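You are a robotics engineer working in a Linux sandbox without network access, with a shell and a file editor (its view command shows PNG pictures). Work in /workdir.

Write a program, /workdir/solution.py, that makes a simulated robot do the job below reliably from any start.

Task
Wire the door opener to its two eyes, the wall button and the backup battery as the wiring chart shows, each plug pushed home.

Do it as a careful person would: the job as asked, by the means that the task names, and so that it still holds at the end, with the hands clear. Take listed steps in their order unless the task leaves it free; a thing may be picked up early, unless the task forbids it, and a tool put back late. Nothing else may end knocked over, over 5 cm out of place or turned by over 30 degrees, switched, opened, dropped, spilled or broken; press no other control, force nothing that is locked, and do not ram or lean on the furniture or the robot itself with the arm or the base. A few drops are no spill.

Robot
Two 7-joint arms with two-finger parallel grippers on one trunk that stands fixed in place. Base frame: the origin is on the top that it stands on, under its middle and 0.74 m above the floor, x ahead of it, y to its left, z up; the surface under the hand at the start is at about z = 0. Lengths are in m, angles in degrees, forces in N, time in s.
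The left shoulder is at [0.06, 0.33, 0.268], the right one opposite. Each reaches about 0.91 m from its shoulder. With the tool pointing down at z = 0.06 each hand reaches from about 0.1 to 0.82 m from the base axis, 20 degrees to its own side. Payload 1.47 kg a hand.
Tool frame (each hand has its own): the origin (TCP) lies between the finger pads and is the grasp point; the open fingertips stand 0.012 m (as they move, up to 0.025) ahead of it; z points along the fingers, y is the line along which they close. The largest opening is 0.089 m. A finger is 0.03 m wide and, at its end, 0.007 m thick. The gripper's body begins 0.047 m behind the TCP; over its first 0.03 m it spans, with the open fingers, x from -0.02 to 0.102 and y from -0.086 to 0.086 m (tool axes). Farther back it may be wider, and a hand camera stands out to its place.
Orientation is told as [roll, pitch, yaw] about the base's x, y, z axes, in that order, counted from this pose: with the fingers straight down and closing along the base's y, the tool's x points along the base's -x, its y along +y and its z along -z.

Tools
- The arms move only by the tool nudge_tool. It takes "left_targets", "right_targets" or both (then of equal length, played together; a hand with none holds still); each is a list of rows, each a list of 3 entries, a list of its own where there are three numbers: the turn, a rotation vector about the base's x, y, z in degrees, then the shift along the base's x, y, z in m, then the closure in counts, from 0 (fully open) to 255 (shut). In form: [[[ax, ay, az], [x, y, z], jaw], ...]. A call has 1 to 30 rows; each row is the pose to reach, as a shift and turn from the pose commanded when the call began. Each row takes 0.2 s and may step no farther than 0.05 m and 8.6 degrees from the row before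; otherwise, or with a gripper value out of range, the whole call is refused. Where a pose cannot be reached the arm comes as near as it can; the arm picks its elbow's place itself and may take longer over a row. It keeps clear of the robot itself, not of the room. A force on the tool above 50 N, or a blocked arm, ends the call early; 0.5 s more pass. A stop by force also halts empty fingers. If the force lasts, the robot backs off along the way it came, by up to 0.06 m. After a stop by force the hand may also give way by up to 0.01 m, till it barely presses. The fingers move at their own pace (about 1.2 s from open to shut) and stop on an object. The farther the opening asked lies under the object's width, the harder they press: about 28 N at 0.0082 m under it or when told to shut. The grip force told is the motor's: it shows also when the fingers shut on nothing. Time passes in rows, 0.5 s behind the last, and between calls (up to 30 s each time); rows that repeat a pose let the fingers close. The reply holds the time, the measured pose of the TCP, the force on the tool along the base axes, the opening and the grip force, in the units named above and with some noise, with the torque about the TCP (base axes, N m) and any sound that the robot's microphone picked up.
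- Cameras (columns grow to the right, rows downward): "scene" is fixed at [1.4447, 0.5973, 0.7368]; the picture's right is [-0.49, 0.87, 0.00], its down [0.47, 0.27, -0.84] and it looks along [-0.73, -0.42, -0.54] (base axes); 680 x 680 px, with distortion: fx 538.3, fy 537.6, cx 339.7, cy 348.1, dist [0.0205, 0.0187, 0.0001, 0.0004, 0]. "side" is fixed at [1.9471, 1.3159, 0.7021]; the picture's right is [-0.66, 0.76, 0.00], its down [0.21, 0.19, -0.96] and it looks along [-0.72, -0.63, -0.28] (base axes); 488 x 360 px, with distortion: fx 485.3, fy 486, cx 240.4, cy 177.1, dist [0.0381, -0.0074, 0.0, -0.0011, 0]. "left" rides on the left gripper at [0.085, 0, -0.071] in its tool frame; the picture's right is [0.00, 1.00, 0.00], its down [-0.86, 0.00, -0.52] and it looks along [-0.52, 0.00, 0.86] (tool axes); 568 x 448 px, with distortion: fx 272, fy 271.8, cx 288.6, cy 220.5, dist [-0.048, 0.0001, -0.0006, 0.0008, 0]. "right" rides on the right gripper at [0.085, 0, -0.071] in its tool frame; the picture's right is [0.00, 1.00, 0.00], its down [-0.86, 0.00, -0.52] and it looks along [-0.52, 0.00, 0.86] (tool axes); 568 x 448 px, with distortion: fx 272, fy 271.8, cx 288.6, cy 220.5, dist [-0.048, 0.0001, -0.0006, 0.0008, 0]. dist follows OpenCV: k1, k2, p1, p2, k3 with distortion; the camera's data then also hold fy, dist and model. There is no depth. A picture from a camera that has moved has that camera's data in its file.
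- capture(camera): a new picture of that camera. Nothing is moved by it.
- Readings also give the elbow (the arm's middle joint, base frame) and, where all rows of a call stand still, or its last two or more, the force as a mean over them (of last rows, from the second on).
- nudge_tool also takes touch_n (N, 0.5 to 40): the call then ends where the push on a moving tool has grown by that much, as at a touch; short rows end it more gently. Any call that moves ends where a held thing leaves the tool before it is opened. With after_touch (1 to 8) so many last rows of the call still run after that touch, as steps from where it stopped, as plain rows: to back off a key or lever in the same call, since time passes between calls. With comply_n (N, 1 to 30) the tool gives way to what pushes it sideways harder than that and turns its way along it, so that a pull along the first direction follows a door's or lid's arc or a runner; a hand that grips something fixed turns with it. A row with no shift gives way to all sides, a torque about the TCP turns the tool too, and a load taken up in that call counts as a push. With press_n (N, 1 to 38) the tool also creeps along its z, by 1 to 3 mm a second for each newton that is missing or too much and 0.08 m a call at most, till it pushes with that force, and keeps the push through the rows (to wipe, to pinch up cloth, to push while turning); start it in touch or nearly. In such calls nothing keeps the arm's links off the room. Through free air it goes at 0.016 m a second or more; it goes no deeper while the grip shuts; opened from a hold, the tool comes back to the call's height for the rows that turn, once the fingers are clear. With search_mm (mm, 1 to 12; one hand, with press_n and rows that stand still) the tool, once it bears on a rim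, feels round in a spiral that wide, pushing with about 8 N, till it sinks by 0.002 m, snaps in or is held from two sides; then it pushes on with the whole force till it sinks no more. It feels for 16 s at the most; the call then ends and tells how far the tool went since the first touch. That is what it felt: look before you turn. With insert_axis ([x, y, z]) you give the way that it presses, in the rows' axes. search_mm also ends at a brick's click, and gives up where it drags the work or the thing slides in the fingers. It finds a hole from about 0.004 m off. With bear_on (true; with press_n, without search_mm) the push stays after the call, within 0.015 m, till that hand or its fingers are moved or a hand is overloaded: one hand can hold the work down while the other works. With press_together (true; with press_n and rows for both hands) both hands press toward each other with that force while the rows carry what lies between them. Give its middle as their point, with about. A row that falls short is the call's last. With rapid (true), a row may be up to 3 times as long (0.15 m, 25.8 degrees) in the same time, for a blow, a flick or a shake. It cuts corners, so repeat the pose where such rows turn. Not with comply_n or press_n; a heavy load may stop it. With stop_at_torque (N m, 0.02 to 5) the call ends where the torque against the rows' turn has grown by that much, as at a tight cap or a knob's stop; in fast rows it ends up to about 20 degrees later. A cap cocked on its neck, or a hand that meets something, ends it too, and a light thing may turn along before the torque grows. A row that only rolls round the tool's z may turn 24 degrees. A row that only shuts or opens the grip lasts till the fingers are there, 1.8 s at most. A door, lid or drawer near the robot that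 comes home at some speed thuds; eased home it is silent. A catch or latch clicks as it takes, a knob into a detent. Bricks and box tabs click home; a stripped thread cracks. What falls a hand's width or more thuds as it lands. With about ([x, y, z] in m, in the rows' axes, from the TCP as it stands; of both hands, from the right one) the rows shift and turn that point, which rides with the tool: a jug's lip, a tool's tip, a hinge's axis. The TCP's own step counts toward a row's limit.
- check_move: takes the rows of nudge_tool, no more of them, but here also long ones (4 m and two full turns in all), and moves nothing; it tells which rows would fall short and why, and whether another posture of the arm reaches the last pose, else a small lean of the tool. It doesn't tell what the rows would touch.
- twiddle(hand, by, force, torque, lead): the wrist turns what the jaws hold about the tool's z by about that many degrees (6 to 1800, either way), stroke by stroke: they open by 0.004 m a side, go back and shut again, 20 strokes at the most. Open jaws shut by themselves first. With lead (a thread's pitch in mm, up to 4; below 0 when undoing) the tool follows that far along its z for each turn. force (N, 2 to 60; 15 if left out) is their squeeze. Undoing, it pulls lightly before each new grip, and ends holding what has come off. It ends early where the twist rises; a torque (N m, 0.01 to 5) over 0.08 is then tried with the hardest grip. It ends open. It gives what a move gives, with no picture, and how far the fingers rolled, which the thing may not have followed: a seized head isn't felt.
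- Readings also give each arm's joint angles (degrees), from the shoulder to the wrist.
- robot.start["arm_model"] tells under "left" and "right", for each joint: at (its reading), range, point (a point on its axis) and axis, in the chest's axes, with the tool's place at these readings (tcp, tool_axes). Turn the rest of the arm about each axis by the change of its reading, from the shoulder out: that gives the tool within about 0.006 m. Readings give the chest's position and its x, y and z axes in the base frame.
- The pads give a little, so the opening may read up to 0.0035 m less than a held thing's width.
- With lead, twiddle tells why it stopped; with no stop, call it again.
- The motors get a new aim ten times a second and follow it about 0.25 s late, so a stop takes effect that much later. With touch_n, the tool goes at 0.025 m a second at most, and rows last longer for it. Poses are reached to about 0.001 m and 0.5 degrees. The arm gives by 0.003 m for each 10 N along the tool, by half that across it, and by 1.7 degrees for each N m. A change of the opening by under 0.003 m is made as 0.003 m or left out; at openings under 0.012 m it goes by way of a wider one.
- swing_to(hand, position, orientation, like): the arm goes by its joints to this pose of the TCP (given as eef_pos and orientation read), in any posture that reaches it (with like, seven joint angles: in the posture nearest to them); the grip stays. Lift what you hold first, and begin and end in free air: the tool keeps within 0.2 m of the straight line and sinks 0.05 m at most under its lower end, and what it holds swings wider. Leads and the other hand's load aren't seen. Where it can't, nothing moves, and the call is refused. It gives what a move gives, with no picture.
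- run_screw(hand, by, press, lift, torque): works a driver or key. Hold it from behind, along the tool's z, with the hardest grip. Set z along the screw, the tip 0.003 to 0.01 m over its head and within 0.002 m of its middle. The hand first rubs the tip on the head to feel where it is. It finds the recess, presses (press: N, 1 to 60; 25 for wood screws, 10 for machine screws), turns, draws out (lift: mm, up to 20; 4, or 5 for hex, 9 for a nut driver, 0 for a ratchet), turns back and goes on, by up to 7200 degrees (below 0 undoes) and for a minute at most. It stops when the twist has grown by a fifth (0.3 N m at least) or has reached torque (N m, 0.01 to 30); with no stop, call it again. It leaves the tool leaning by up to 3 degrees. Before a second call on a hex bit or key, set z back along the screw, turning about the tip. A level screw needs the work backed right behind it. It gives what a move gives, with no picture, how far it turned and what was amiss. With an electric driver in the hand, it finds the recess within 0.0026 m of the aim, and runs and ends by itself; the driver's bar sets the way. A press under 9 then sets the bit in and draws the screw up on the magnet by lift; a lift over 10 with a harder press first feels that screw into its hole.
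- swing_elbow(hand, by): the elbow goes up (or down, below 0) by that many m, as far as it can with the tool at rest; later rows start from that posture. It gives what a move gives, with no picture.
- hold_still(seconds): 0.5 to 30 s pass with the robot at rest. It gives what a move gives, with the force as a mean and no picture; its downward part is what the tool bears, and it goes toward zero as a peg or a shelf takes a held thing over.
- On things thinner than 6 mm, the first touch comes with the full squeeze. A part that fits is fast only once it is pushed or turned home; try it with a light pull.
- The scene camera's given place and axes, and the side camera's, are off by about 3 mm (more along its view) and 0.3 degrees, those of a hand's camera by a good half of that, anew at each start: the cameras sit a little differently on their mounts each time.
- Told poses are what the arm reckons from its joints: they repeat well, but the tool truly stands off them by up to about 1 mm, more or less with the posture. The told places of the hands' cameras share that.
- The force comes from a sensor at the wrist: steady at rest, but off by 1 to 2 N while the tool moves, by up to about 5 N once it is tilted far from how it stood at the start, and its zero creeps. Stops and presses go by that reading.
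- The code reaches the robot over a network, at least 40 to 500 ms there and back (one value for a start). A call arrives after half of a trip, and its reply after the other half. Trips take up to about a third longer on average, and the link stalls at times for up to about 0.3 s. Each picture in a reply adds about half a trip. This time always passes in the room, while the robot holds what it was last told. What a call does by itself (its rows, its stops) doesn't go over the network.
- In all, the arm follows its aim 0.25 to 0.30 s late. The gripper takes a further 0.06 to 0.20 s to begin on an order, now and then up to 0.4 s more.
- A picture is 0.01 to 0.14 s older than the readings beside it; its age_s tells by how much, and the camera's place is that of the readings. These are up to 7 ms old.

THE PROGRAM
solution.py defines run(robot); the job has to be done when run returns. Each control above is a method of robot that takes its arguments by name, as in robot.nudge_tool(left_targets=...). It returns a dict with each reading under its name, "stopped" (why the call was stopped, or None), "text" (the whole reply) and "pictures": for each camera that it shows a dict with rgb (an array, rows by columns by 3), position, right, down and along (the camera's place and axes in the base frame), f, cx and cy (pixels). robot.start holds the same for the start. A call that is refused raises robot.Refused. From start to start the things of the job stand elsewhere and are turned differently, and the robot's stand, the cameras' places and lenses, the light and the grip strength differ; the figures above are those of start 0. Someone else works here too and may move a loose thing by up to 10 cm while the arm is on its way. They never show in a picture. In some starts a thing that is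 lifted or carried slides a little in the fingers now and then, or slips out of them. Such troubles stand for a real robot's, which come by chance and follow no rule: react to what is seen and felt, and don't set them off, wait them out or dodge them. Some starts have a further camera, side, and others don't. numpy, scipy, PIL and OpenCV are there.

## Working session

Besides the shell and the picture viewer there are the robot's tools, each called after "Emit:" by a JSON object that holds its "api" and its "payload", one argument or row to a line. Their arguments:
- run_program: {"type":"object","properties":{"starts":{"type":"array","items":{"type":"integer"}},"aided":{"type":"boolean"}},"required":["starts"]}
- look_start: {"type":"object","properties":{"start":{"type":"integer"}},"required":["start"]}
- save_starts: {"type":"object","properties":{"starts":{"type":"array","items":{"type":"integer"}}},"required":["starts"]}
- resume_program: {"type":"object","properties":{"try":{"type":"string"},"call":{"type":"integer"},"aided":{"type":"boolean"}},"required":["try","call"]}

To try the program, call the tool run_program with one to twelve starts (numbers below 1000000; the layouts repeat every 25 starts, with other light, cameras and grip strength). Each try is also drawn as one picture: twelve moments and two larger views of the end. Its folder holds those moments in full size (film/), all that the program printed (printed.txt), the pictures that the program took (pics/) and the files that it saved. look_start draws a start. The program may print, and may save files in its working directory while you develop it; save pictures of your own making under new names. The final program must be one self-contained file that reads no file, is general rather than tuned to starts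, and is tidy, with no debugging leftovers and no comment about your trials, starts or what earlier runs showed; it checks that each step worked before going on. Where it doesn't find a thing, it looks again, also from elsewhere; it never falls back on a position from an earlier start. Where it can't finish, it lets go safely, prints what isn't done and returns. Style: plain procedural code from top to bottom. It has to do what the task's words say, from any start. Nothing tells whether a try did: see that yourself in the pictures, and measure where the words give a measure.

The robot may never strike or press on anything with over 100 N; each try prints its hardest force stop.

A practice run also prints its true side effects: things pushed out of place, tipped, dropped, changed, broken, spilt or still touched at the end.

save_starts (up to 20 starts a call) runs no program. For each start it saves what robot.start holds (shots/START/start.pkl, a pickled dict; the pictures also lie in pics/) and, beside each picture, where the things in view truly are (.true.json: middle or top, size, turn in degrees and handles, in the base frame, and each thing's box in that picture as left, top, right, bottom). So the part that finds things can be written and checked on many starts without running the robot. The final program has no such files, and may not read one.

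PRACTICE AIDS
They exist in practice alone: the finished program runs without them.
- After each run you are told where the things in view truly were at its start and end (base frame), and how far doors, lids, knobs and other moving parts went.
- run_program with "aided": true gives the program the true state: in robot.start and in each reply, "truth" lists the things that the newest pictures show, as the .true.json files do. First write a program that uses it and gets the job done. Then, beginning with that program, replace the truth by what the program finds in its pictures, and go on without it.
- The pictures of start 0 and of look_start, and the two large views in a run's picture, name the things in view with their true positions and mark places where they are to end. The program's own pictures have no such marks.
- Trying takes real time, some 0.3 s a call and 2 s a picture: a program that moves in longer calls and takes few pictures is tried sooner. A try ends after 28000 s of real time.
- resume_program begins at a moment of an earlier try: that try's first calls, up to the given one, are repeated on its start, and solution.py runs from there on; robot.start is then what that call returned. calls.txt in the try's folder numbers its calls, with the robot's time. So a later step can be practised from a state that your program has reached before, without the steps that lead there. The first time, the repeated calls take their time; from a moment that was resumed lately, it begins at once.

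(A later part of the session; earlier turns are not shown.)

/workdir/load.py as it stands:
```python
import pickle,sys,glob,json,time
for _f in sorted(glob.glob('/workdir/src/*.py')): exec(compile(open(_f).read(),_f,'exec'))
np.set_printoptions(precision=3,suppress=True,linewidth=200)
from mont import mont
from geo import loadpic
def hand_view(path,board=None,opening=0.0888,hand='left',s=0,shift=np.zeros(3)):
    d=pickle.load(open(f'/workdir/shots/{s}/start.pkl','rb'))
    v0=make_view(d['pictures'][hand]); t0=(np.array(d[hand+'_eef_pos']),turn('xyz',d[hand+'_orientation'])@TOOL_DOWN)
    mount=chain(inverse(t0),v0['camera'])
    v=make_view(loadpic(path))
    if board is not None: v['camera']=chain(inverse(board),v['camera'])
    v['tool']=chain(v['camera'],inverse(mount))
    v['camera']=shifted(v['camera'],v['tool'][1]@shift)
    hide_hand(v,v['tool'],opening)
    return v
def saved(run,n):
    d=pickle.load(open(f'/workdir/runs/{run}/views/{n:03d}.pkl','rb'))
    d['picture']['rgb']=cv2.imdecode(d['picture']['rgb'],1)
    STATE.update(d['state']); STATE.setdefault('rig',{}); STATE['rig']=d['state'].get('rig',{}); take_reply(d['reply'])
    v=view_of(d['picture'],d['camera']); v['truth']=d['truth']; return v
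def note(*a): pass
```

```bash
cd /workdir && cat src/g_pick.py src/h_plug.py
```

```text
# ---------------------------------------------------------------- picking a plug up and laying it down

def hand_over(plug, spin=0.0, tilt=TILT, roll=0.0, aside=0.0, opening=OPENING):
    """The tool's pose with the open fingers round the plug and their lowest corner level with its underside."""
    yaw, pitch, _ = angles(plug[1])
    rotation = hand_turn(yaw + spin, tilt - pitch * np.cos(np.radians(spin)), roll)
    tips = corners((-FINGER_HALF, FINGER_HALF, -opening / 2 - 0.0065, opening / 2 + 0.0065, 0, 0)) @ rotation.T
    middle = place(plug, (aside, 0.0168 if abs(spin) < 90 else 0.013, 0))
    level = max(0.0, middle[2] - PLUG_HALF - 0.002)
    return np.append(middle[:2], level - tips[:, 2].min()) - FINGER_TIP * rotation[:, 2], rotation


def grasp_options():
    """Ways to take a plug, the plainest first: cost, whether the plug can go straight to its socket, and form."""
    options = []
    for back, spin, tilt, roll, aside in itertools.product((0, 180), (0, 12, -12, 24, -24), (TILT, 26, 33, 8, 0, -15),
                                                           (0, 8, -8, 15, -15), (0, 0.003, -0.003)):
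        direct = not back and abs(spin) <= 12 and TILT <= tilt <= 26 and abs(roll) <= 8
        cost = abs(spin) / 12 + abs(roll) / 5 + 150 * abs(aside) + (abs(tilt - TILT) / 7 if direct else 5 + abs(tilt) / 15)
        opening = OPENING + 0.030 * abs(np.sin(np.radians(spin))) + 0.015 * abs(np.sin(np.radians(roll)))
        options.append((cost, direct, (back + spin, tilt, roll, aside, opening)))
    return sorted(options, key=lambda option: option[0])


GRASPS = grasp_options()


def like_a_miss(pose):
    """How much the pose is like those in which the fingers missed a plug."""
    return sum(np.exp(-Rotation.from_matrix(pose[1] @ other[1].T).magnitude() / 0.35)
               for other in STATE["missed"] if np.linalg.norm(pose[0] - other[0]) < 0.03)


def best_grasp(plug, clutter):
    """The cheapest grasp that the arm can make: whether it is direct, its pose and its opening."""
    best_cost, best = np.inf, None
    for cost, direct, form in GRASPS:
        if cost > best_cost:
            break
        pose, opening = hand_over(plug, *form), form[4]
        x, y, z = place(inverse(pose), clutter).T
        along = (np.abs(x) < FINGER_HALF + 0.001) & (z < FINGER_TIP)
        between = (along & (np.abs(y) < opening / 2 - 0.001)).sum()
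        under = (along & (np.abs(y) < opening / 2 + np.where(z > 0.012, 0.008, 0.014))).sum() - between
        cost += 200 * max(strain(pose), 0) + 0.55 * np.sqrt(under) + 0.3 * np.sqrt(between) + 4 * like_a_miss(pose)
        if cost < best_cost and workable(pose):
            best_cost, best = cost, (direct and between < 12, pose, opening)
            STATE["dbg"] = (round(cost, 1), best[0], np.round(form, 3).tolist(), int(under), int(between))  # DBG
    note("grasp", len(clutter), best and STATE["dbg"])  # DBG
    return best


def study(colour, numbers):
    """Look at a plug from near, from three sides. Gives its pose and the clutter round it, or None if it is gone."""
    target = middle_of(numbers)
    yaws = sorted(np.arange(-150, 151, 10), key=lambda yaw: abs(wrap(yaw - numbers[3])) + 0.5 * abs(yaw))

    def poses(yaw):
        sides = ((-0.045, 0, 0.22, 0), (0.045, 0, 0.22, 0), (0.0, 16, 0.185, 2))
        return [viewpoint(target + turn("z", yaw) @ (aside, 0, 0), yaw, tilt, distance, drop)
                for aside, tilt, distance, drop in sides]

    def usable(yaw):
        return all(abs(wrist_angle(pose)) < 150 and clearance(pose) > 0.012 for pose in poses(yaw))

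    views = []
    for pose in poses(next(filter(usable, yaws), 0)):
        travel(pose, 0.03, 0.085)
        views.append(look())
    area = (target[0] - 0.04, target[0] + 0.04, target[1] - 0.04, target[1] + 0.04)
    found = find_plugs(views, colour, 0.85, area) or find_plugs(views[2:], colour, 0.85, area)
    if not found:
        return None
    flat = min(found, key=lambda other: np.linalg.norm(middle_of(other) - target))
    tilted = fit_plug(views, colour, flat, TILTED)
    lies_flat = middle_of(tilted)[2] < PLUG_HALF + 0.0035 and abs(tilted[4]) < 7
    note("study", colour, flat, tilted, lies_flat)  # DBG
    plug = posed(flat if lies_flat else tilted * (1, 1, 1, 1, 1, 0))
    room = filled((-0.045, 0.045, -0.030, 0.070, 0.002, 0.060), 0.002)
    return plug, carve(views, place((plug[0] * (1, 1, 0), turn("z", flat[3])), room), colour, plug, 2)


def holds_plug():
    return 0.0125 < reading("gripper_width") < 0.0185


def lower_to(pose):
    """Come down along the fingers till they barely clear what they touch; gives how far above the pose that was."""
    if move([backed(pose, 0.012)], touch_n=4):
        move([backed(pose, -0.004)], step=0.002, touch_n=3)
    early = (tool_pose()[0] - pose[0])[2]
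    note("touch", early * 1e3)  # DBG
    if STATE["reply"]["stopped"]:
        move([backed(tool_pose(), 0.0012)])
    return early


def let_go(opening=OPENING):
    move([tool_pose()], opening)
    move([backed(tool_pose(), 0.035)])


def close_on(plug):
    """Shut the fingers. Gives the plug's pose in the tool frame, or None if they hold no plug."""
    move([tool_pose()], 0.0)
    if not holds_plug():
        return None
    grip = chain(inverse(tool_pose()), plug)
    lengthwise = unit(grip[1][:, 1] * (1, 0, 1))
    across = np.array([0.0, np.sign(grip[1][1, 0]), 0.0])
    middle = place(grip, (0, 0.015, 0)) * (1, 0, 1)
    return middle - 0.015 * lengthwise, np.stack([across, lengthwise, np.cross(across, lengthwise)], 1)


def take_plug(colour, plug, pose, opening):
    """Take the plug, if it still lies there. Gives its pose in the tool frame, or None with the hand lifted clear."""
    if not travel(backed(pose, 0.04), opening, 0.07):
        return None
    view = without_others(look(), colour)
    numbers = np.append(plug[0], angles(plug[1]))
    again = fit_plug([view], colour, numbers, LYING)
    likeness = plug_likeness([view], colour, posed(again))
    note("again", (again - numbers)[:2] * 1e3, (again - numbers)[3], likeness)  # DBG
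    if likeness < 0.4 or np.linalg.norm(middle_of(again) - middle_of(numbers)) > 0.004:
        return None
    grip = close_on(plug) if lower_to(pose) < 0.008 else None
    if grip is None:
        STATE["missed"].append(pose)
        let_go(opening)
    return grip


def held_view(grip):
    """A new picture of the held plug, in the frame of the plug as it should lie in the fingers."""
    view = look()
    frame = chain(view["tool"], grip)
    return dict(view, camera=chain(inverse(frame), view["camera"]), open=np.ones_like(view["open"]))


def held_ends(view, colour):
    """Rows of the held plug's front and rear edge in the picture, counted from where they should be."""
    ends = grid([-0.0045, -0.0035, 0.0035, 0.0045], [0], [0])[:, 0, 0]
    rows = []
    for points, way in ((ends + (0, 0.0, 0.0068), 1), (ends * 1.35 + (0, 0.026, -0.0070), -1)):
        offsets, falls = find_edges(view["tint"][colour], project(view, points), np.tile([0.0, way], (4, 1)), 9)
        rows.append(way * np.median(offsets) if np.median(falls) > 0.012 else np.nan)
    return np.array(rows)


def sits_true(view, colour):
    """Whether the held plug sits where it should in the fingers."""
    front, rear = held_ends(view, colour)
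    note("held", front, rear, reading("gripper_width"), truth_of(colour, chain(tool_pose(), STATE["grip"])))  # DBG
    return abs(front - 1) < 4 and not abs(front - rear - 1.5) > 4 and reading("gripper_width") < 0.0156


def loop_of(colour):
    """Points on the table over which the lead will hang once both its plugs are home."""
    left, right = sorted(SOCKETS[name][0] for name in CHART[colour])
    far = PLUG_LENGTH + (CABLE_LENGTH + 0.02 - right + left) / 2
    bends = [(left, 0.0), (left, far - 0.02), (left + 0.02, far), (right - 0.02, far), (right, far - 0.02), (right, 0.0)]
    return np.vstack([np.linspace(first, last, 30) for first, last in zip(bends, bends[1:])])


def room_at(numbers, obstacles):
    """The gap between the fingers' place at each of the lying plugs and the nearest obstacle."""
    numbers = np.reshape(numbers, (-1, 6))
    back = np.stack([-np.sin(np.radians(numbers[:, 3])), np.cos(np.radians(numbers[:, 3]))], 1)
    points = numbers[:, None, :2] + back[:, None] * [[0.006], [0.020], [0.034]]
    return cKDTree(np.vstack([obstacles[:, :2], (9.0, 9.0)])).query(points)[0].min(1)


def free_spot(colour, plug, grip, views):
    """The tool's pose that lays the held plug on a clear spot nearby, from where it can go straight to a socket."""
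    clutter = carve(views, filled((-0.34, 0.34, 0.01, 0.26, 0.003, 0.051), 0.003), colour, plug, 1)
    clutter = clutter[np.linalg.norm(clutter - place(plug, (0, 0.03, 0)), axis=1) > 0.016]
    earlier = itertools.takewhile(lambda other: other != colour, CHART)
    obstacles = np.vstack([clutter[:, :2], *(loop_of(other) for other in earlier if free_sockets(other))])
    spots = grid(np.arange(-0.28, 0.281, 0.008), np.arange(0.05, 0.195, 0.008), [PLUG_HALF],
                 (0, 20, -20, 45, -45, 65, -65), [0], [0]).reshape(-1, 6)
    now = chain(tool_pose(), grip)
    costs = (12 * np.linalg.norm(spots[:, :2] - now[0][:2], axis=1) + np.abs(spots[:, 3]) / 80 + 3 * spots[:, 1]
             + 250 * np.maximum(0, 0.034 - room_at(spots, obstacles)))
    for name in set(CHART[colour]) & set(STATE["home"]):
        costs += 100 * np.maximum(0, np.linalg.norm(spots[:, :3] - socket_point(name), axis=1) - 0.28)
    for spot in spots[np.argsort(costs)]:
        pose = chain(posed(spot), inverse(grip))
        if workable(hand_over(posed(spot)), -0.004) and workable(pose):
            note("spot", spot, room_at(spot, obstacles))  # DBG
            return pose
    return chain(plug, inverse(grip))


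def lay_down(pose):
    if travel(backed(pose, 0.035), height=0.075) and holds_plug():
        lower_to(pose)
    let_go()


# ---------------------------------------------------------------- pushing a plug home

def free_sockets(colour):
    return sorted((name for name in CHART[colour] if name not in STATE["home"]), key=lambda name: SOCKETS[name][0])


def seat_pose(name, grip):
    """The tool's pose at the socket; a round plug is rolled about its axis as far as the arm's reach asks."""
    rolls = sorted(range(-36, 37, 2), key=abs) if SOCKETS[name][1] != "modular" else [0]
    poses = [chain((socket_point(name), turn("y", roll)), inverse(grip)) for roll in rolls]
    return min(poses, key=lambda pose: max(0, strain(pose), strain(shifted(pose, (0, 0.05, 0)))))


def short_of(seat):
    return (tool_pose()[0] - seat[0])[1]


def force_on_tool():
    return STATE["board"][1].T @ reading("contact_force")


def feel_forward(seat, gap):
    """Line the hand up this far in front of its seat and go on till it bears. Gives the force read in free air."""
    for extra in (0.005, 0.002, 0.0):
        move([shifted(seat, (0, gap + extra, 0))])
    note("aim", (tool_pose()[0] - seat[0]) * 1e3)  # DBG
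    zero = force_on_tool()
    move([shifted(seat, (0, -0.002, 0))], step=0.0015, touch_n=6)
    note("bears", (tool_pose()[0] - seat[0]) * 1e3)  # DBG
    return zero


def press(seat, zero, limit, deepest):
    """Push ever harder toward the seat, till the plug snaps in or the limit of force or depth is reached; then ease off.

    The arm bends under the load, so each step steers it back into line, yielding a little to the socket.
    """
    aim = tool_pose()
    for _ in range(30):
        now, force = tool_pose(), force_on_tool() - zero
        if STATE["snapped"] or force[1] > (20 if short_of(seat) > 0.0065 else limit) or short_of(seat) < deepest:
            break
        goal = seat[0] + SIDEWAYS_GIVE * force
        goal[1] = now[0][1] - np.interp(force[1], (15, 35), (0.0018, 0.0010))
        if not nudge([(goal, seat[1])]):
            return
        aim = aim[0] + goal - now[0], seat[1] @ now[1].T @ aim[1]
    note("pressed", force, (tool_pose()[0] - seat[0]) * 1e3, STATE["snapped"])  # DBG
    now = tool_pose()
    if np.linalg.norm(aim[0] - now[0]) > 0.001:
        nudge([(2 * now[0] - aim[0], now[1] @ aim[1].T @ now[1])])


def plug_in(colour, name, grip):
    """Carry the held plug to the socket and push it in; True if it is in deep enough to be let go."""
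    centred, tip = seat_pose(name, grip), TIP_LENGTH[SOCKETS[name][1]]
    if not travel(shifted(centred, (0, tip + 0.028, 0))):
        return False
    STATE["snapped"], pushes = False, 0
    for aside, up in PROBES:
        if pushes == 2 or not holds_plug() or not sits_true(held_view(grip), colour):
            return False
        seat = shifted(centred, (aside, 0, up))
        zero = feel_forward(seat, tip + 0.004)
        if short_of(seat) < tip - 0.0007:
            press(seat, zero, 33, -0.002)
            pushes += 1
        if STATE["snapped"] or short_of(seat) < 0.004:
            return True
        move([shifted(tool_pose(), (0, tip + 0.012 - short_of(seat), 0))], step=0.004)
    return False


def stands_out(views, colour, name):
    """By how many m a plug stands out of the socket; None if no plug of that colour is seen there."""
    fits = [fit_plug(views, colour, [*(socket_point(name) + (0, out, 0)), 0, 0, roll], IN_SOCKET)
            for out in (0.0, 0.005, 0.010) for roll in (-25, 0, 25)]
    likeness = [plug_likeness(views, colour, posed(fit)) for fit in fits]
    note("stands", name, fits[np.argmax(likeness)], max(likeness))  # DBG
    return fits[np.argmax(likeness)][1] if max(likeness) > 0.6 else None


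def press_from_behind(name):
    """Push a plug that stands in its socket home, with the fingers astride its cable and against its back."""
    lying = posed([0, 0, PLUG_HALF, 0, 0, 0])
    seat = seat_pose(name, chain(inverse(shifted(hand_over(lying), (0, 0.0274, -0.0063))), lying))
    behind = shifted(seat, (0, 0.010, 0))
    STATE["snapped"] = False
    if travel(backed(behind, 0.04), OPENING, 0.09) and move([behind], touch_n=6) and move([behind], 0.009):
        press(seat, feel_forward(seat, 0.008), 42, -0.005)
        move([shifted(tool_pose(), (0, 0.004, 0))])
    let_go()


def check_socket(colour, name, views, leeway):
    """Note whether the plug is home, after pressing it once more if it is seen to stand out by over the leeway."""
    out, loose = stands_out(views, colour, name), False
    if out is not None and out > leeway:
        press_from_behind(name)
        out = stands_out([look()], colour, name)
        loose = out is not None and out > 0.003 and not STATE["snapped"]
    STATE["home"] = [other for other in STATE["home"] if other != name] + [name] * (out is not None)
    STATE["loose"][name] = loose
```

```bash
cd /workdir && cat src/z_run.py src/y_debug.py; cat sm; cat lg
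```

```text
# ---------------------------------------------------------------- the job

def handle(colour, numbers, name, views):
    """Take the plug. Push it home in the socket, if one is named and the grip is good; else lay it on a clear spot."""
    found = study(colour, numbers)
    grasp = found and best_grasp(*found)
    grip = grasp and take_plug(colour, found[0], *grasp[1:])
    STATE["misses"] = 0 if grip else STATE["misses"] + 1
    if not grip:
        return
    STATE["grip"] = grip  # DBG
    if name and grasp[0] and plug_in(colour, name, grip):
        let_go()
        check_socket(colour, name, [look()], 0.0045 if STATE["snapped"] else -np.inf)
    elif holds_plug():
        lay_down(free_spot(colour, found[0], grip, views))
    else:
        let_go()


def survey(x):
    travel(viewpoint((x, 0.10, 0), 0, -8, 0.38, 8), OPENING)
    return look()


def plug_in_the_way(colour, views):
    """The colour and pose numbers of a plug of a later lead that this lead would hang over, or None."""
    later = list(CHART)[list(CHART).index(colour) + 1:]
    for other in later if len(later) > 1 else []:
        for numbers in find_plugs(views, other)[:len(free_sockets(other))]:
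            if room_at(numbers, loop_of(colour))[0] < 0.027 and STATE["cleared"].count(other) < 3:
                return other, numbers
    return None


def next_step(colour):
    """Look over the table and do the next thing for this lead."""
    free = free_sockets(colour)
    side = np.sign(SOCKETS[free[0]][0])
    views = [survey(0.04 * side), survey(0.22 * side)]
    plugs = find_plugs(views, colour)
    if len(plugs) < len(free):
        views.append(survey(-0.2 * side))
        plugs = find_plugs(views, colour)
    for view in views:
        plugs = plugs or find_plugs([view], colour, 0.72)
    plugs = sorted(plugs[:len(free)], key=lambda numbers: middle_of(numbers)[0])
    note("plugs", colour, *plugs)  # DBG
    blocker = plug_in_the_way(colour, views)
    if blocker:
        note("blocker", *blocker)  # DBG
        STATE["cleared"].append(blocker[0])
        handle(*blocker, None, views)
    elif len(plugs) == 1:
        handle(colour, plugs[0], min(free, key=lambda name: abs(SOCKETS[name][0])), views)
    elif plugs:
        merits = [abs(SOCKETS[name][0] - partner[0]) - 5 * max(0, strain(hand_over(posed(numbers))))
                  for numbers, name, partner in zip(plugs, free, plugs[::-1])]
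        first = (int(np.argmax(merits)) + STATE["misses"] // 2) % 2
        handle(colour, plugs[first], free[first], views)
    else:
        STATE["misses"] += 2


def check_all():
    """Look at all sockets from above."""
    for x in (-0.21, 0.0, 0.21):
        travel(viewpoint((x, 0.02, SOCKET_Z), 0, 0, 0.25, 4), FULL_OPENING)
        view = look()
        for colour, names in CHART.items():
            for name in names:
                if abs(SOCKETS[name][0] - x) < 0.1:
                    check_socket(colour, name, [view], 0.002)


def not_done():
    return [name for name in SOCKETS if name not in STATE["home"] or STATE["loose"][name]]


def run(robot):
    STATE.update(robot=robot, model=robot.start["arm_model"], board=posed(np.zeros(6)), hand=HANDS[0], jaw=0, rig={},
                 mount={hand: np.zeros(3) for hand in HANDS}, home=[], loose={}, cleared=[], missed=[], misses=0, snapped=False)
    take_reply(robot.start)
    if not find_board(robot.start):
        print("Not done: the opener wasn't found, and nothing is wired.")
        return
    choose_hand()
    if not measure_board():
        print("Not done: the sockets weren't found, and nothing is wired.")
        return
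    for _ in range(4):
        for colour in CHART:
            STATE["misses"] = 0
            for _ in range(8):
                if free_sockets(colour) and STATE["misses"] < 4:
                    next_step(colour)
        check_all()
        if not not_done():
            break
    survey(0.0)
    print("Not plugged home: " + ", ".join(not_done()) if not_done() else "All eight plugs are home.")


import pickle, os, time  # DBG
LOG = []  # DBG
def log(*words):  # DBG
    r = STATE["reply"]; h = STATE.get("hand") or "left"; p = tool_pose(h)  # DBG
    e = Rotation.from_matrix(p[1] @ TOOL_DOWN @ turn("z", 90)).as_euler("ZYX", degrees=True) * (1, -1, -1)  # DBG
    extra = [l for l in r["text"].split("\n") if not l.startswith(("right", "left", "chest", "time"))]  # DBG
    line = " ".join([f"{r['time']:.1f}", *map(str, words), "|", str((p[0] * 1e3).round(1).tolist()), str(e[[0, 2, 1]].round(1).tolist()), "F", str((STATE["board"][1].T @ r[h + "_contact_force"]).round(1).tolist()), "w", str(r[h + "_gripper_width"]), "J", str(np.round(r[h + "_joint angles"]).astype(int).tolist()), *extra])  # DBG
    with open("log.txt", "a") as f: f.write(line + "\n")  # DBG
def note(*words):  # DBG
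    words = [(w.round(4).tolist() if isinstance(w, np.ndarray) else round(float(w), 4) if isinstance(w, float) else w) for w in words]  # DBG
    with open("log.txt", "a") as f: f.write("   # " + " ".join(map(str, words)) + "\n")  # DBG
def keep(view, reply):  # DBG
    n = len(LOG); LOG.append(n); os.makedirs("views", exist_ok=True)  # DBG
    cam, pic = next(iter(reply["pictures"].items()))  # DBG
    with open(f"views/{n:03d}.pkl", "wb") as f: pickle.dump(dict(picture=dict(pic, rgb=cv2.imencode(".png", pic["rgb"])[1]), camera=cam, truth=reply.get("truth"), state={k: v for k, v in STATE.items() if k not in ("robot", "dbg", "reply", "views")}, reply={k: v for k, v in STATE["reply"].items() if k != "pictures"}), f)  # DBG
    note("view", n, cam)  # DBG
    view["n"] = n; STATE["truth"] = reply.get("truth")  # DBG
def truth_of(colour, pose):  # DBG
    best = None  # DBG
    for t in STATE.get("truth") or []:  # DBG
        if t["name"] == colour + " plug":  # DBG
            L = max(t["size"]); c = place(inverse(STATE["board"]), t["centre"]); d = c - place(pose, (0, 0.04 - L / 2, 0))  # DBG
            if best is None or np.linalg.norm(d) < np.linalg.norm(best[0]): best = d, t  # DBG
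    return None if best is None else ("true-told", (best[0] * 1e3).round(1).tolist(), best[1]["yaw"], best[1]["tilt"])  # DBG
#!/bin/bash
# one-line summaries of runs: sm 014
cd /workdir/runs
for d in $1*; do
  echo "$d snaps=$(grep -c 'heard.*snap' $d/log.txt) aims=$(grep -c '# aim' $d/log.txt) touches=$(grep -c '# touch' $d/log.txt) spots=$(grep -c '# spot' $d/log.txt) studies=$(grep -c '# study' $d/log.txt) looks=$(grep -c '# plugs' $d/log.txt) refused=$(grep -c '# refused' $d/log.txt) other=$(grep -o 'heard: [a-z, ]*' $d/log.txt | grep -v 'heard: snap' | sort | uniq -c | tr -s ' \n' ' ') | $(tail -1 $d/printed.txt)"
done
#!/bin/bash
cut -c1-330 /workdir/runs/$1/log.txt | grep -v "# view" | sed "s/ J \[[^]]*\]//; s/nudge_tool//; s/the force on the tool changed.*/touch/; s/'\(left\|right\)_targets'/n/; s/np.float64//g; s/(\(right\|left\) hand)//"
```

View /workdir/start0/pics/000_scene.png

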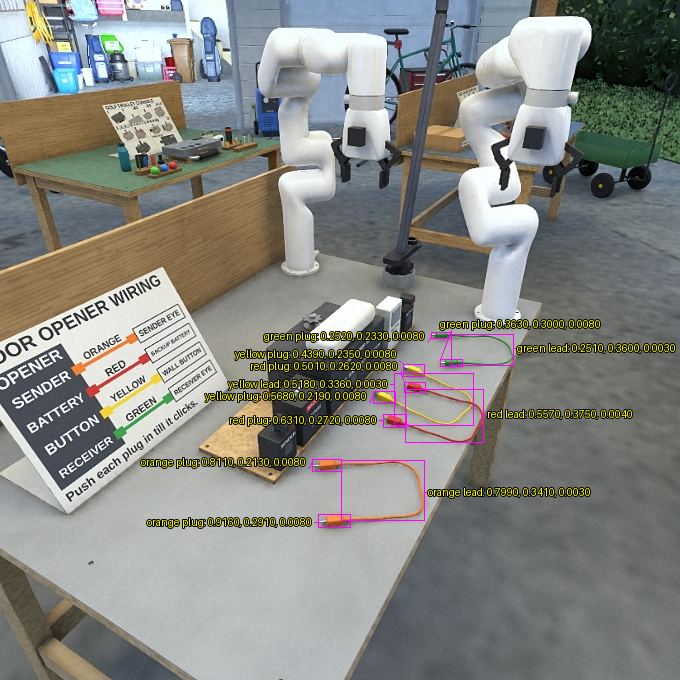

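```bash
cd /workdir && ls runs | tail -30; ./sm 017; ls runs/017_start100; grep -h "# grasp\|# plugs\|# spot\|# blocker" runs/017_start105/log.txt | cut -c1-200; cat mktest.py show.py
```

```text
014_start6
014_start7
015_start10
015_start11
015_start12
015_start14
015_start15
015_start16
015_start8
015_start9
016_start17
016_start18
016_start19
016_start20
016_start21
016_start22
016_start23
016_start24
017_start100
017_start101
017_start102
017_start103
017_start104
017_start105
017_start106
017_start107
017_start108
017_start109
017_start110
017_start111
017_start100 snaps=8 aims=8 touches=12 spots=2 studies=10 looks=10 refused=0 other= | All eight plugs are home.
017_start101 snaps=8 aims=8 touches=12 spots=2 studies=10 looks=10 refused=0 other= | All eight plugs are home.
017_start102 snaps=8 aims=8 touches=10 spots=1 studies=9 looks=9 refused=0 other= | All eight plugs are home.
017_start103 snaps=8 aims=8 touches=14 spots=3 studies=11 looks=11 refused=0 other= | All eight plugs are home.
017_start104 snaps=8 aims=8 touches=12 spots=2 studies=10 looks=10 refused=0 other= | All eight plugs are home.
017_start105 snaps=8 aims=10 touches=28 spots=10 studies=18 looks=18 refused=0 other= | All eight plugs are home.
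017_start106 snaps=8 aims=11 touches=14 spots=3 studies=11 looks=11 refused=0 other= | All eight plugs are home.
017_start107 snaps=8 aims=8 touches=10 spots=1 studies=9 looks=9 refused=0 other= | All eight plugs are home.
017_start108 snaps=8 aims=9 touches=12 spots=2 studies=10 looks=10 refused=0 other= | All eight plugs are home.
017_start109 snaps=8 aims=8 touches=12 spots=2 studies=10 looks=10 refused=0 other= | All eight plugs are home.
017_start110 snaps=8 aims=8 touches=12 spots=2 studies=10 looks=10 refused=0 other= | All eight plugs are home.
017_start111 snaps=8 aims=8 touches=12 spots=2 studies=10 looks=10 refused=0 other= | All eight plugs are home.
calls.txt
film
film.png
log.txt
pics
printed.txt
solution.py
views
   # plugs red [0.0181, 0.1027, 0.0075, -1.9178, 0.0, -0.0] [0.149, 0.0975, 0.0075, -2.7343, 0.0, -0.0001]
   # blocker yellow [0.0443, 0.04, 0.0075, -19.4591, 0.0, 0.0]
   # grasp 400 (np.float64(0.0), np.True_, [0.0, 19.0, 0.0, 0.0, 0.025], 0, 0)
   # spot [-0.024, 0.05, 0.0075, 0.0, 0.0, 0.0] [0.0349]
   # plugs red [0.0188, 0.1038, 0.0075, -0.7869, 0.0, -0.0] [0.1495, 0.0971, 0.0075, -2.5291, 0.0001, -0.0]
   # blocker orange [0.1121, 0.1549, 0.0075, -29.8376, 0.0001, -0.0]
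   # grasp 928 (np.float64(0.0), np.True_, [0.0, 19.0, 0.0, 0.0, 0.025], 0, 0)
   # spot [0.104, 0.194, 0.0075, 0.0, 0.0, 0.0] [0.0323]
   # plugs red [0.019, 0.1029, 0.0075, -1.5712, 0.0001, -0.0] [0.1493, 0.0974, 0.0075, -2.7338, -0.0, -0.0001]
   # grasp 137 (np.float64(0.0), np.True_, [0.0, 19.0, 0.0, 0.0, 0.025], 0, 0)
   # plugs red [0.0177, 0.0995, 0.0075, -20.0444, 0.0, 0.0001]
   # blocker orange [0.087, 0.1815, 0.0075, -33.8766, 0.0, 0.0]
   # grasp 1806 (np.float64(6.1), np.False_, [0.0, 19.0, 0.0, 0.0, 0.025], 23, 134)
   # spot [0.12, 0.098, 0.0075, 0.0, 0.0, 0.0] [0.0345]
   # plugs red [0.0172, 0.0994, 0.0075, -21.1476, 0.0, 0.0001]
   # grasp 1941 (np.float64(7.3), np.False_, [-12.0, 19.0, 0.0, -0.003, 0.031], 0, 385)
   # spot [0.048, 0.058, 0.0075, 0.0, 0.0, 0.0] [0.0361]
   # plugs red [0.0454, 0.0563, 0.0075, -5.0587, 0.0, 0.0]
   # grasp 2480 (np.float64(7.7), np.False_, [0.0, 19.0, 0.0, 0.0, 0.025], 0, 653)
   # spot [0.0, 0.066, 0.0075, 0.0, 0.0, 0.0] [0.0368]
   # plugs red [-0.0046, 0.065, 0.0075, -19.9933, 0.0, 0.0]
   # grasp 1278 (np.float64(7.2), np.False_, [0.0, 19.0, 0.0, 0.0, 0.025], 0, 573)
   # spot [0.048, 0.05, 0.0075, 0.0, 0.0, 0.0] [0.0358]
   # plugs red [0.0485, 0.0508, 0.0075, 3.3136, 0.0001, 0.0]
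   # grasp 2064 (np.float64(7.9), np.False_, [0.0, 19.0, 0.0, 0.0, 0.025], 0, 702)
   # spot [0.0, 0.058, 0.0075, 0.0, 0.0, 0.0] [0.0364]
   # plugs yellow [-0.075, 0.0869, 0.0075, -10.2991, 0.0, -0.0] [-0.0252, 0.0228, 0.0075, -26.887, 0.0, 0.0001]
   # blocker green [-0.2096, 0.117, 0.0075, 0.1062, -0.0, 0.0001]
   # grasp 105 (np.float64(0.0), np.True_, [0.0, 19.0, 0.0, 0.0, 0.025], 0, 0)
   # spot [-0.224, 0.098, 0.0075, 0.0, 0.0, 0.0] [0.0352]
   # plugs yellow [-0.0744, 0.0873, 0.0075, -9.009, 0.0, -0.0] [-0.0252, 0.023, 0.0075, -27.1044, 0.0, 0.0]
   # grasp 148 (np.float64(0.0), np.True_, [0.0, 19.0, 0.0, 0.0, 0.025], 0, 0)
   # plugs yellow [-0.0276, 0.0192, 0.0075, -27.4851, 0.0, 0.0]
   # grasp 1330 (np.float64(1.0), np.True_, [0.0, 26.0, 0.0, 0.0, 0.025], 0, 0)
   # spot [-0.08, 0.05, 0.0075, 0.0, 0.0, 0.0] [0.0561]
   # plugs yellow [-0.0817, 0.0502, 0.0075, -6.0264, 0.0, -0.0]
   # grasp 177 (np.float64(0.0), np.True_, [0.0, 19.0, 0.0, 0.0, 0.025], 0, 0)
   # plugs green [-0.3404, 0.1167, 0.0075, -0.5206, -0.0, 0.0] [-0.2257, 0.0987, 0.0075, -0.975, 0.0, 0.0]
   # grasp 761 (np.float64(0.0), np.True_, [0.0, 19.0, 0.0, 0.0, 0.025], 0, 0)
   # plugs green [-0.3228, 0.1143, 0.0075, -69.9181, 0.0, -0.0]
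   # grasp 99 (np.float64(1.6), np.True_, [0.0, 19.0, 0.0, 0.0, 0.025], 0, 0)
   # plugs orange [0.1174, 0.1004, 0.0075, -2.6732, 0.0001, -0.0] [0.2265, 0.0881, 0.0075, -15.0487, 0.0, 0.0]
   # grasp 341 (np.float64(0.0), np.True_, [0.0, 19.0, 0.0, 0.0, 0.025], 0, 0)
   # plugs orange [0.2338, 0.0858, 0.0075, 32.9501, 0.0, -0.0001]
   # grasp 843 (np.float64(0.0), np.True_, [0.0, 19.0, 0.0, 0.0, 0.025], 0, 0)
   # plugs red [-0.0911, 0.1381, 0.0075, -71.4874, 0.0, -0.0]
   # grasp 1931 (np.float64(11.6), np.False_, [0.0, 19.0, 8.0, -0.003, 0.027], 141, 102)
   # spot [0.0, 0.09, 0.0075, 0.0, 0.0, 0.0] [0.0374]
   # plugs red [-0.0116, 0.0911, 0.0075, -32.1489, 0.0, 0.0001]
   # grasp 364 (np.float64(0.0), np.True_, [0.0, 19.0, 0.0, 0.0, 0.025], 0, 0)
# mktest.py run view testfile : solution.py = sources + saved state + test code
import sys,pickle,base64,glob
run,n,f=sys.argv[1],int(sys.argv[2]),sys.argv[3]
d=pickle.load(open(f'runs/{run}/views/{n:03d}.pkl','rb'))
st={k:v for k,v in d['state'].items() if k not in('truth',)}
s=''.join(open(p).read() for p in sorted(glob.glob('src/*.py')))
s+=f'''
import base64
def restore(robot):
    STATE.update(pickle.loads(base64.b64decode("{base64.b64encode(pickle.dumps(st)).decode()}")))
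    STATE["robot"]=robot; STATE.setdefault("snapped",False); take_reply(robot.start)
def tell(tag, x=None):
    v=look(); x=tool_pose()[0][0] if x is None else x
    note(tag,[(t['name'][:3],(place(inverse(STATE['board']),t['centre'])*1e3).round(1).tolist(),t['yaw'],t['tilt']) for t in STATE['truth'] or [] if 'plug' in t['name'] and t['centre'][2]>0.03 and abs(place(inverse(STATE['board']),t['centre'])[0]-x)<0.025])
    return v
'''+open(f).read()
open('solution.py','w').write(s)
# show.py run [n ...] : saved views (default: the surveys)
exec(open('load.py').read())
import re
run=sys.argv[1]; ns=[int(a) for a in sys.argv[2:] if a.isdigit()]
if not ns:
    last=None
    for l in open(f'runs/{run}/log.txt'):
        m=re.match(r'\s+# view (\d+)',l)
        if m: last=int(m.group(1))
        if l.startswith('   # plugs'): ns.append(last)
    ns.append(last)
ims=[saved(run,n)['rgb'][:(448 if 'full' in sys.argv else 300),:,::-1] for n in ns]
mont(ims,3,'v/a.png',ns)
```

```bash
cd /workdir && python show.py 017_start105 && grep -n "# view\|# plugs\|# grasp" runs/017_start105/log.txt | cut -c1-120 | sed -n 1,90p | tr '\n' ';' | cut -c1-3000
```

```text
5:   # view 0 left;7:   # view 1 left;9:   # view 2 left;12:   # view 3 left;14:   # view 4 left;15:   # plugs red [0.0181, 0.1027, 0.0075, -1.9178, 0.0, -0.0] [0.149, 0.0975, 0.0075, -2.7343, 0.0, -0.0001];18:   # view 5 left;20:   # view 6 left;22:   # view 7 left;24:   # grasp 400 (np.float64(0.0), np.True_, [0.0, 19.0, 0.0, 0.0, 0.025], 0, 0);26:   # view 8 left;42:   # view 9 left;44:   # view 10 left;45:   # plugs red [0.0188, 0.1038, 0.0075, -0.7869, 0.0, -0.0] [0.1495, 0.0971, 0.0075, -2.5291, 0.0001, -0.0];48:   # view 11 left;50:   # view 12 left;52:   # view 13 left;54:   # grasp 928 (np.float64(0.0), np.True_, [0.0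, 19.0, 0.0, 0.0, 0.025], 0, 0);56:   # view 14 left;72:   # view 15 left;74:   # view 16 left;76:   # view 17 left;77:   # plugs red [0.019, 0.1029, 0.0075, -1.5712, 0.0001, -0.0] [0.1493, 0.0974, 0.0075, -2.7338, -0.0, -0.0001];79:   # view 18 left;81:   # view 19 left;83:   # view 20 left;85:   # grasp 137 (np.float64(0.0), np.True_, [0.0, 19.0, 0.0, 0.0, 0.025], 0, 0);87:   # view 21 left;95:   # view 22 left;116:   # view 23 left;119:   # view 24 left;121:   # view 25 left;122:   # plugs red [0.0177, 0.0995, 0.0075, -20.0444, 0.0, 0.0001];125:   # view 26 left;127:   # view 27 left;129:   # view 28 left;131:   # grasp 1806 (np.float64(6.1), np.False_, [0.0, 19.0, 0.0, 0.0, 0.025], 23, 134);133:   # view 29 left;149:   # view 30 left;151:   # view 31 left;152:   # plugs red [0.0172, 0.0994, 0.0075, -21.1476, 0.0, 0.0001];154:   # view 32 left;156:   # view 33 left;158:   # view 34 left;160:   # grasp 1941 (np.float64(7.3), np.False_, [-12.0, 19.0, 0.0, -0.003, 0.031], 0, 385);162:   # view 35 left;178:   # view 36 left;180:   # view 37 left;181:   # plugs red [0.0454, 0.0563, 0.0075, -5.0587, 0.0, 0.0];183:   # view 38 left;185:   # view 39 left;187:   # view 40 left;189:   # grasp 2480 (np.float64(7.7), np.False_, [0.0, 19.0, 0.0, 0.0, 0.025], 0, 653);191:   # view 41 left;207:   # view 42 left;209:   # view 43 left;210:   # plugs red [-0.0046, 0.065, 0.0075, -19.9933, 0.0, 0.0];212:   # view 44 left;214:   # view 45 left;216:   # view 46 left;218:   # grasp 1278 (np.float64(7.2), np.False_, [0.0, 19.0, 0.0, 0.0, 0.025], 0, 573);220:   # view 47 left;236:   # view 48 left;238:   # view 49 left;240:   # view 50 left;241:   # plugs red [0.0485, 0.0508, 0.0075, 3.3136, 0.0001, 0.0];243:   # view 51 left;245:   # view 52 left;247:   # view 53 left;249:   # grasp 2064 (np.float64(7.9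), np.False_, [0.0, 19.0, 0.0, 0.0, 0.025], 0, 702);251:   # view 54 left;267:   # view 55 left;269:   # view 56 left;270:   # plugs yellow [-0.075, 0.0869, 0.0075, -10.2991, 0.0, -0.0] [-0.0252, 0.0228, 0.0075, -26.887, 0.0, 0.0001];273:   # view 57 left;275:   # view 58 left;277:   # view 59 left;279:   # grasp 105 (np.float64(0.0), np.True_, [0.0, 19.0, 0.0, 0.0, 0.025], 0, 0);281:   # view 60 left;297:   # view 61 left;299:   # view 62 left;300:   # plugs yellow [-0.0744, 0.0873, 0.0075, -9.009, 0.0, -0.0] [-0.0252, 0.023, 0.0075, -27.1044, 0
```

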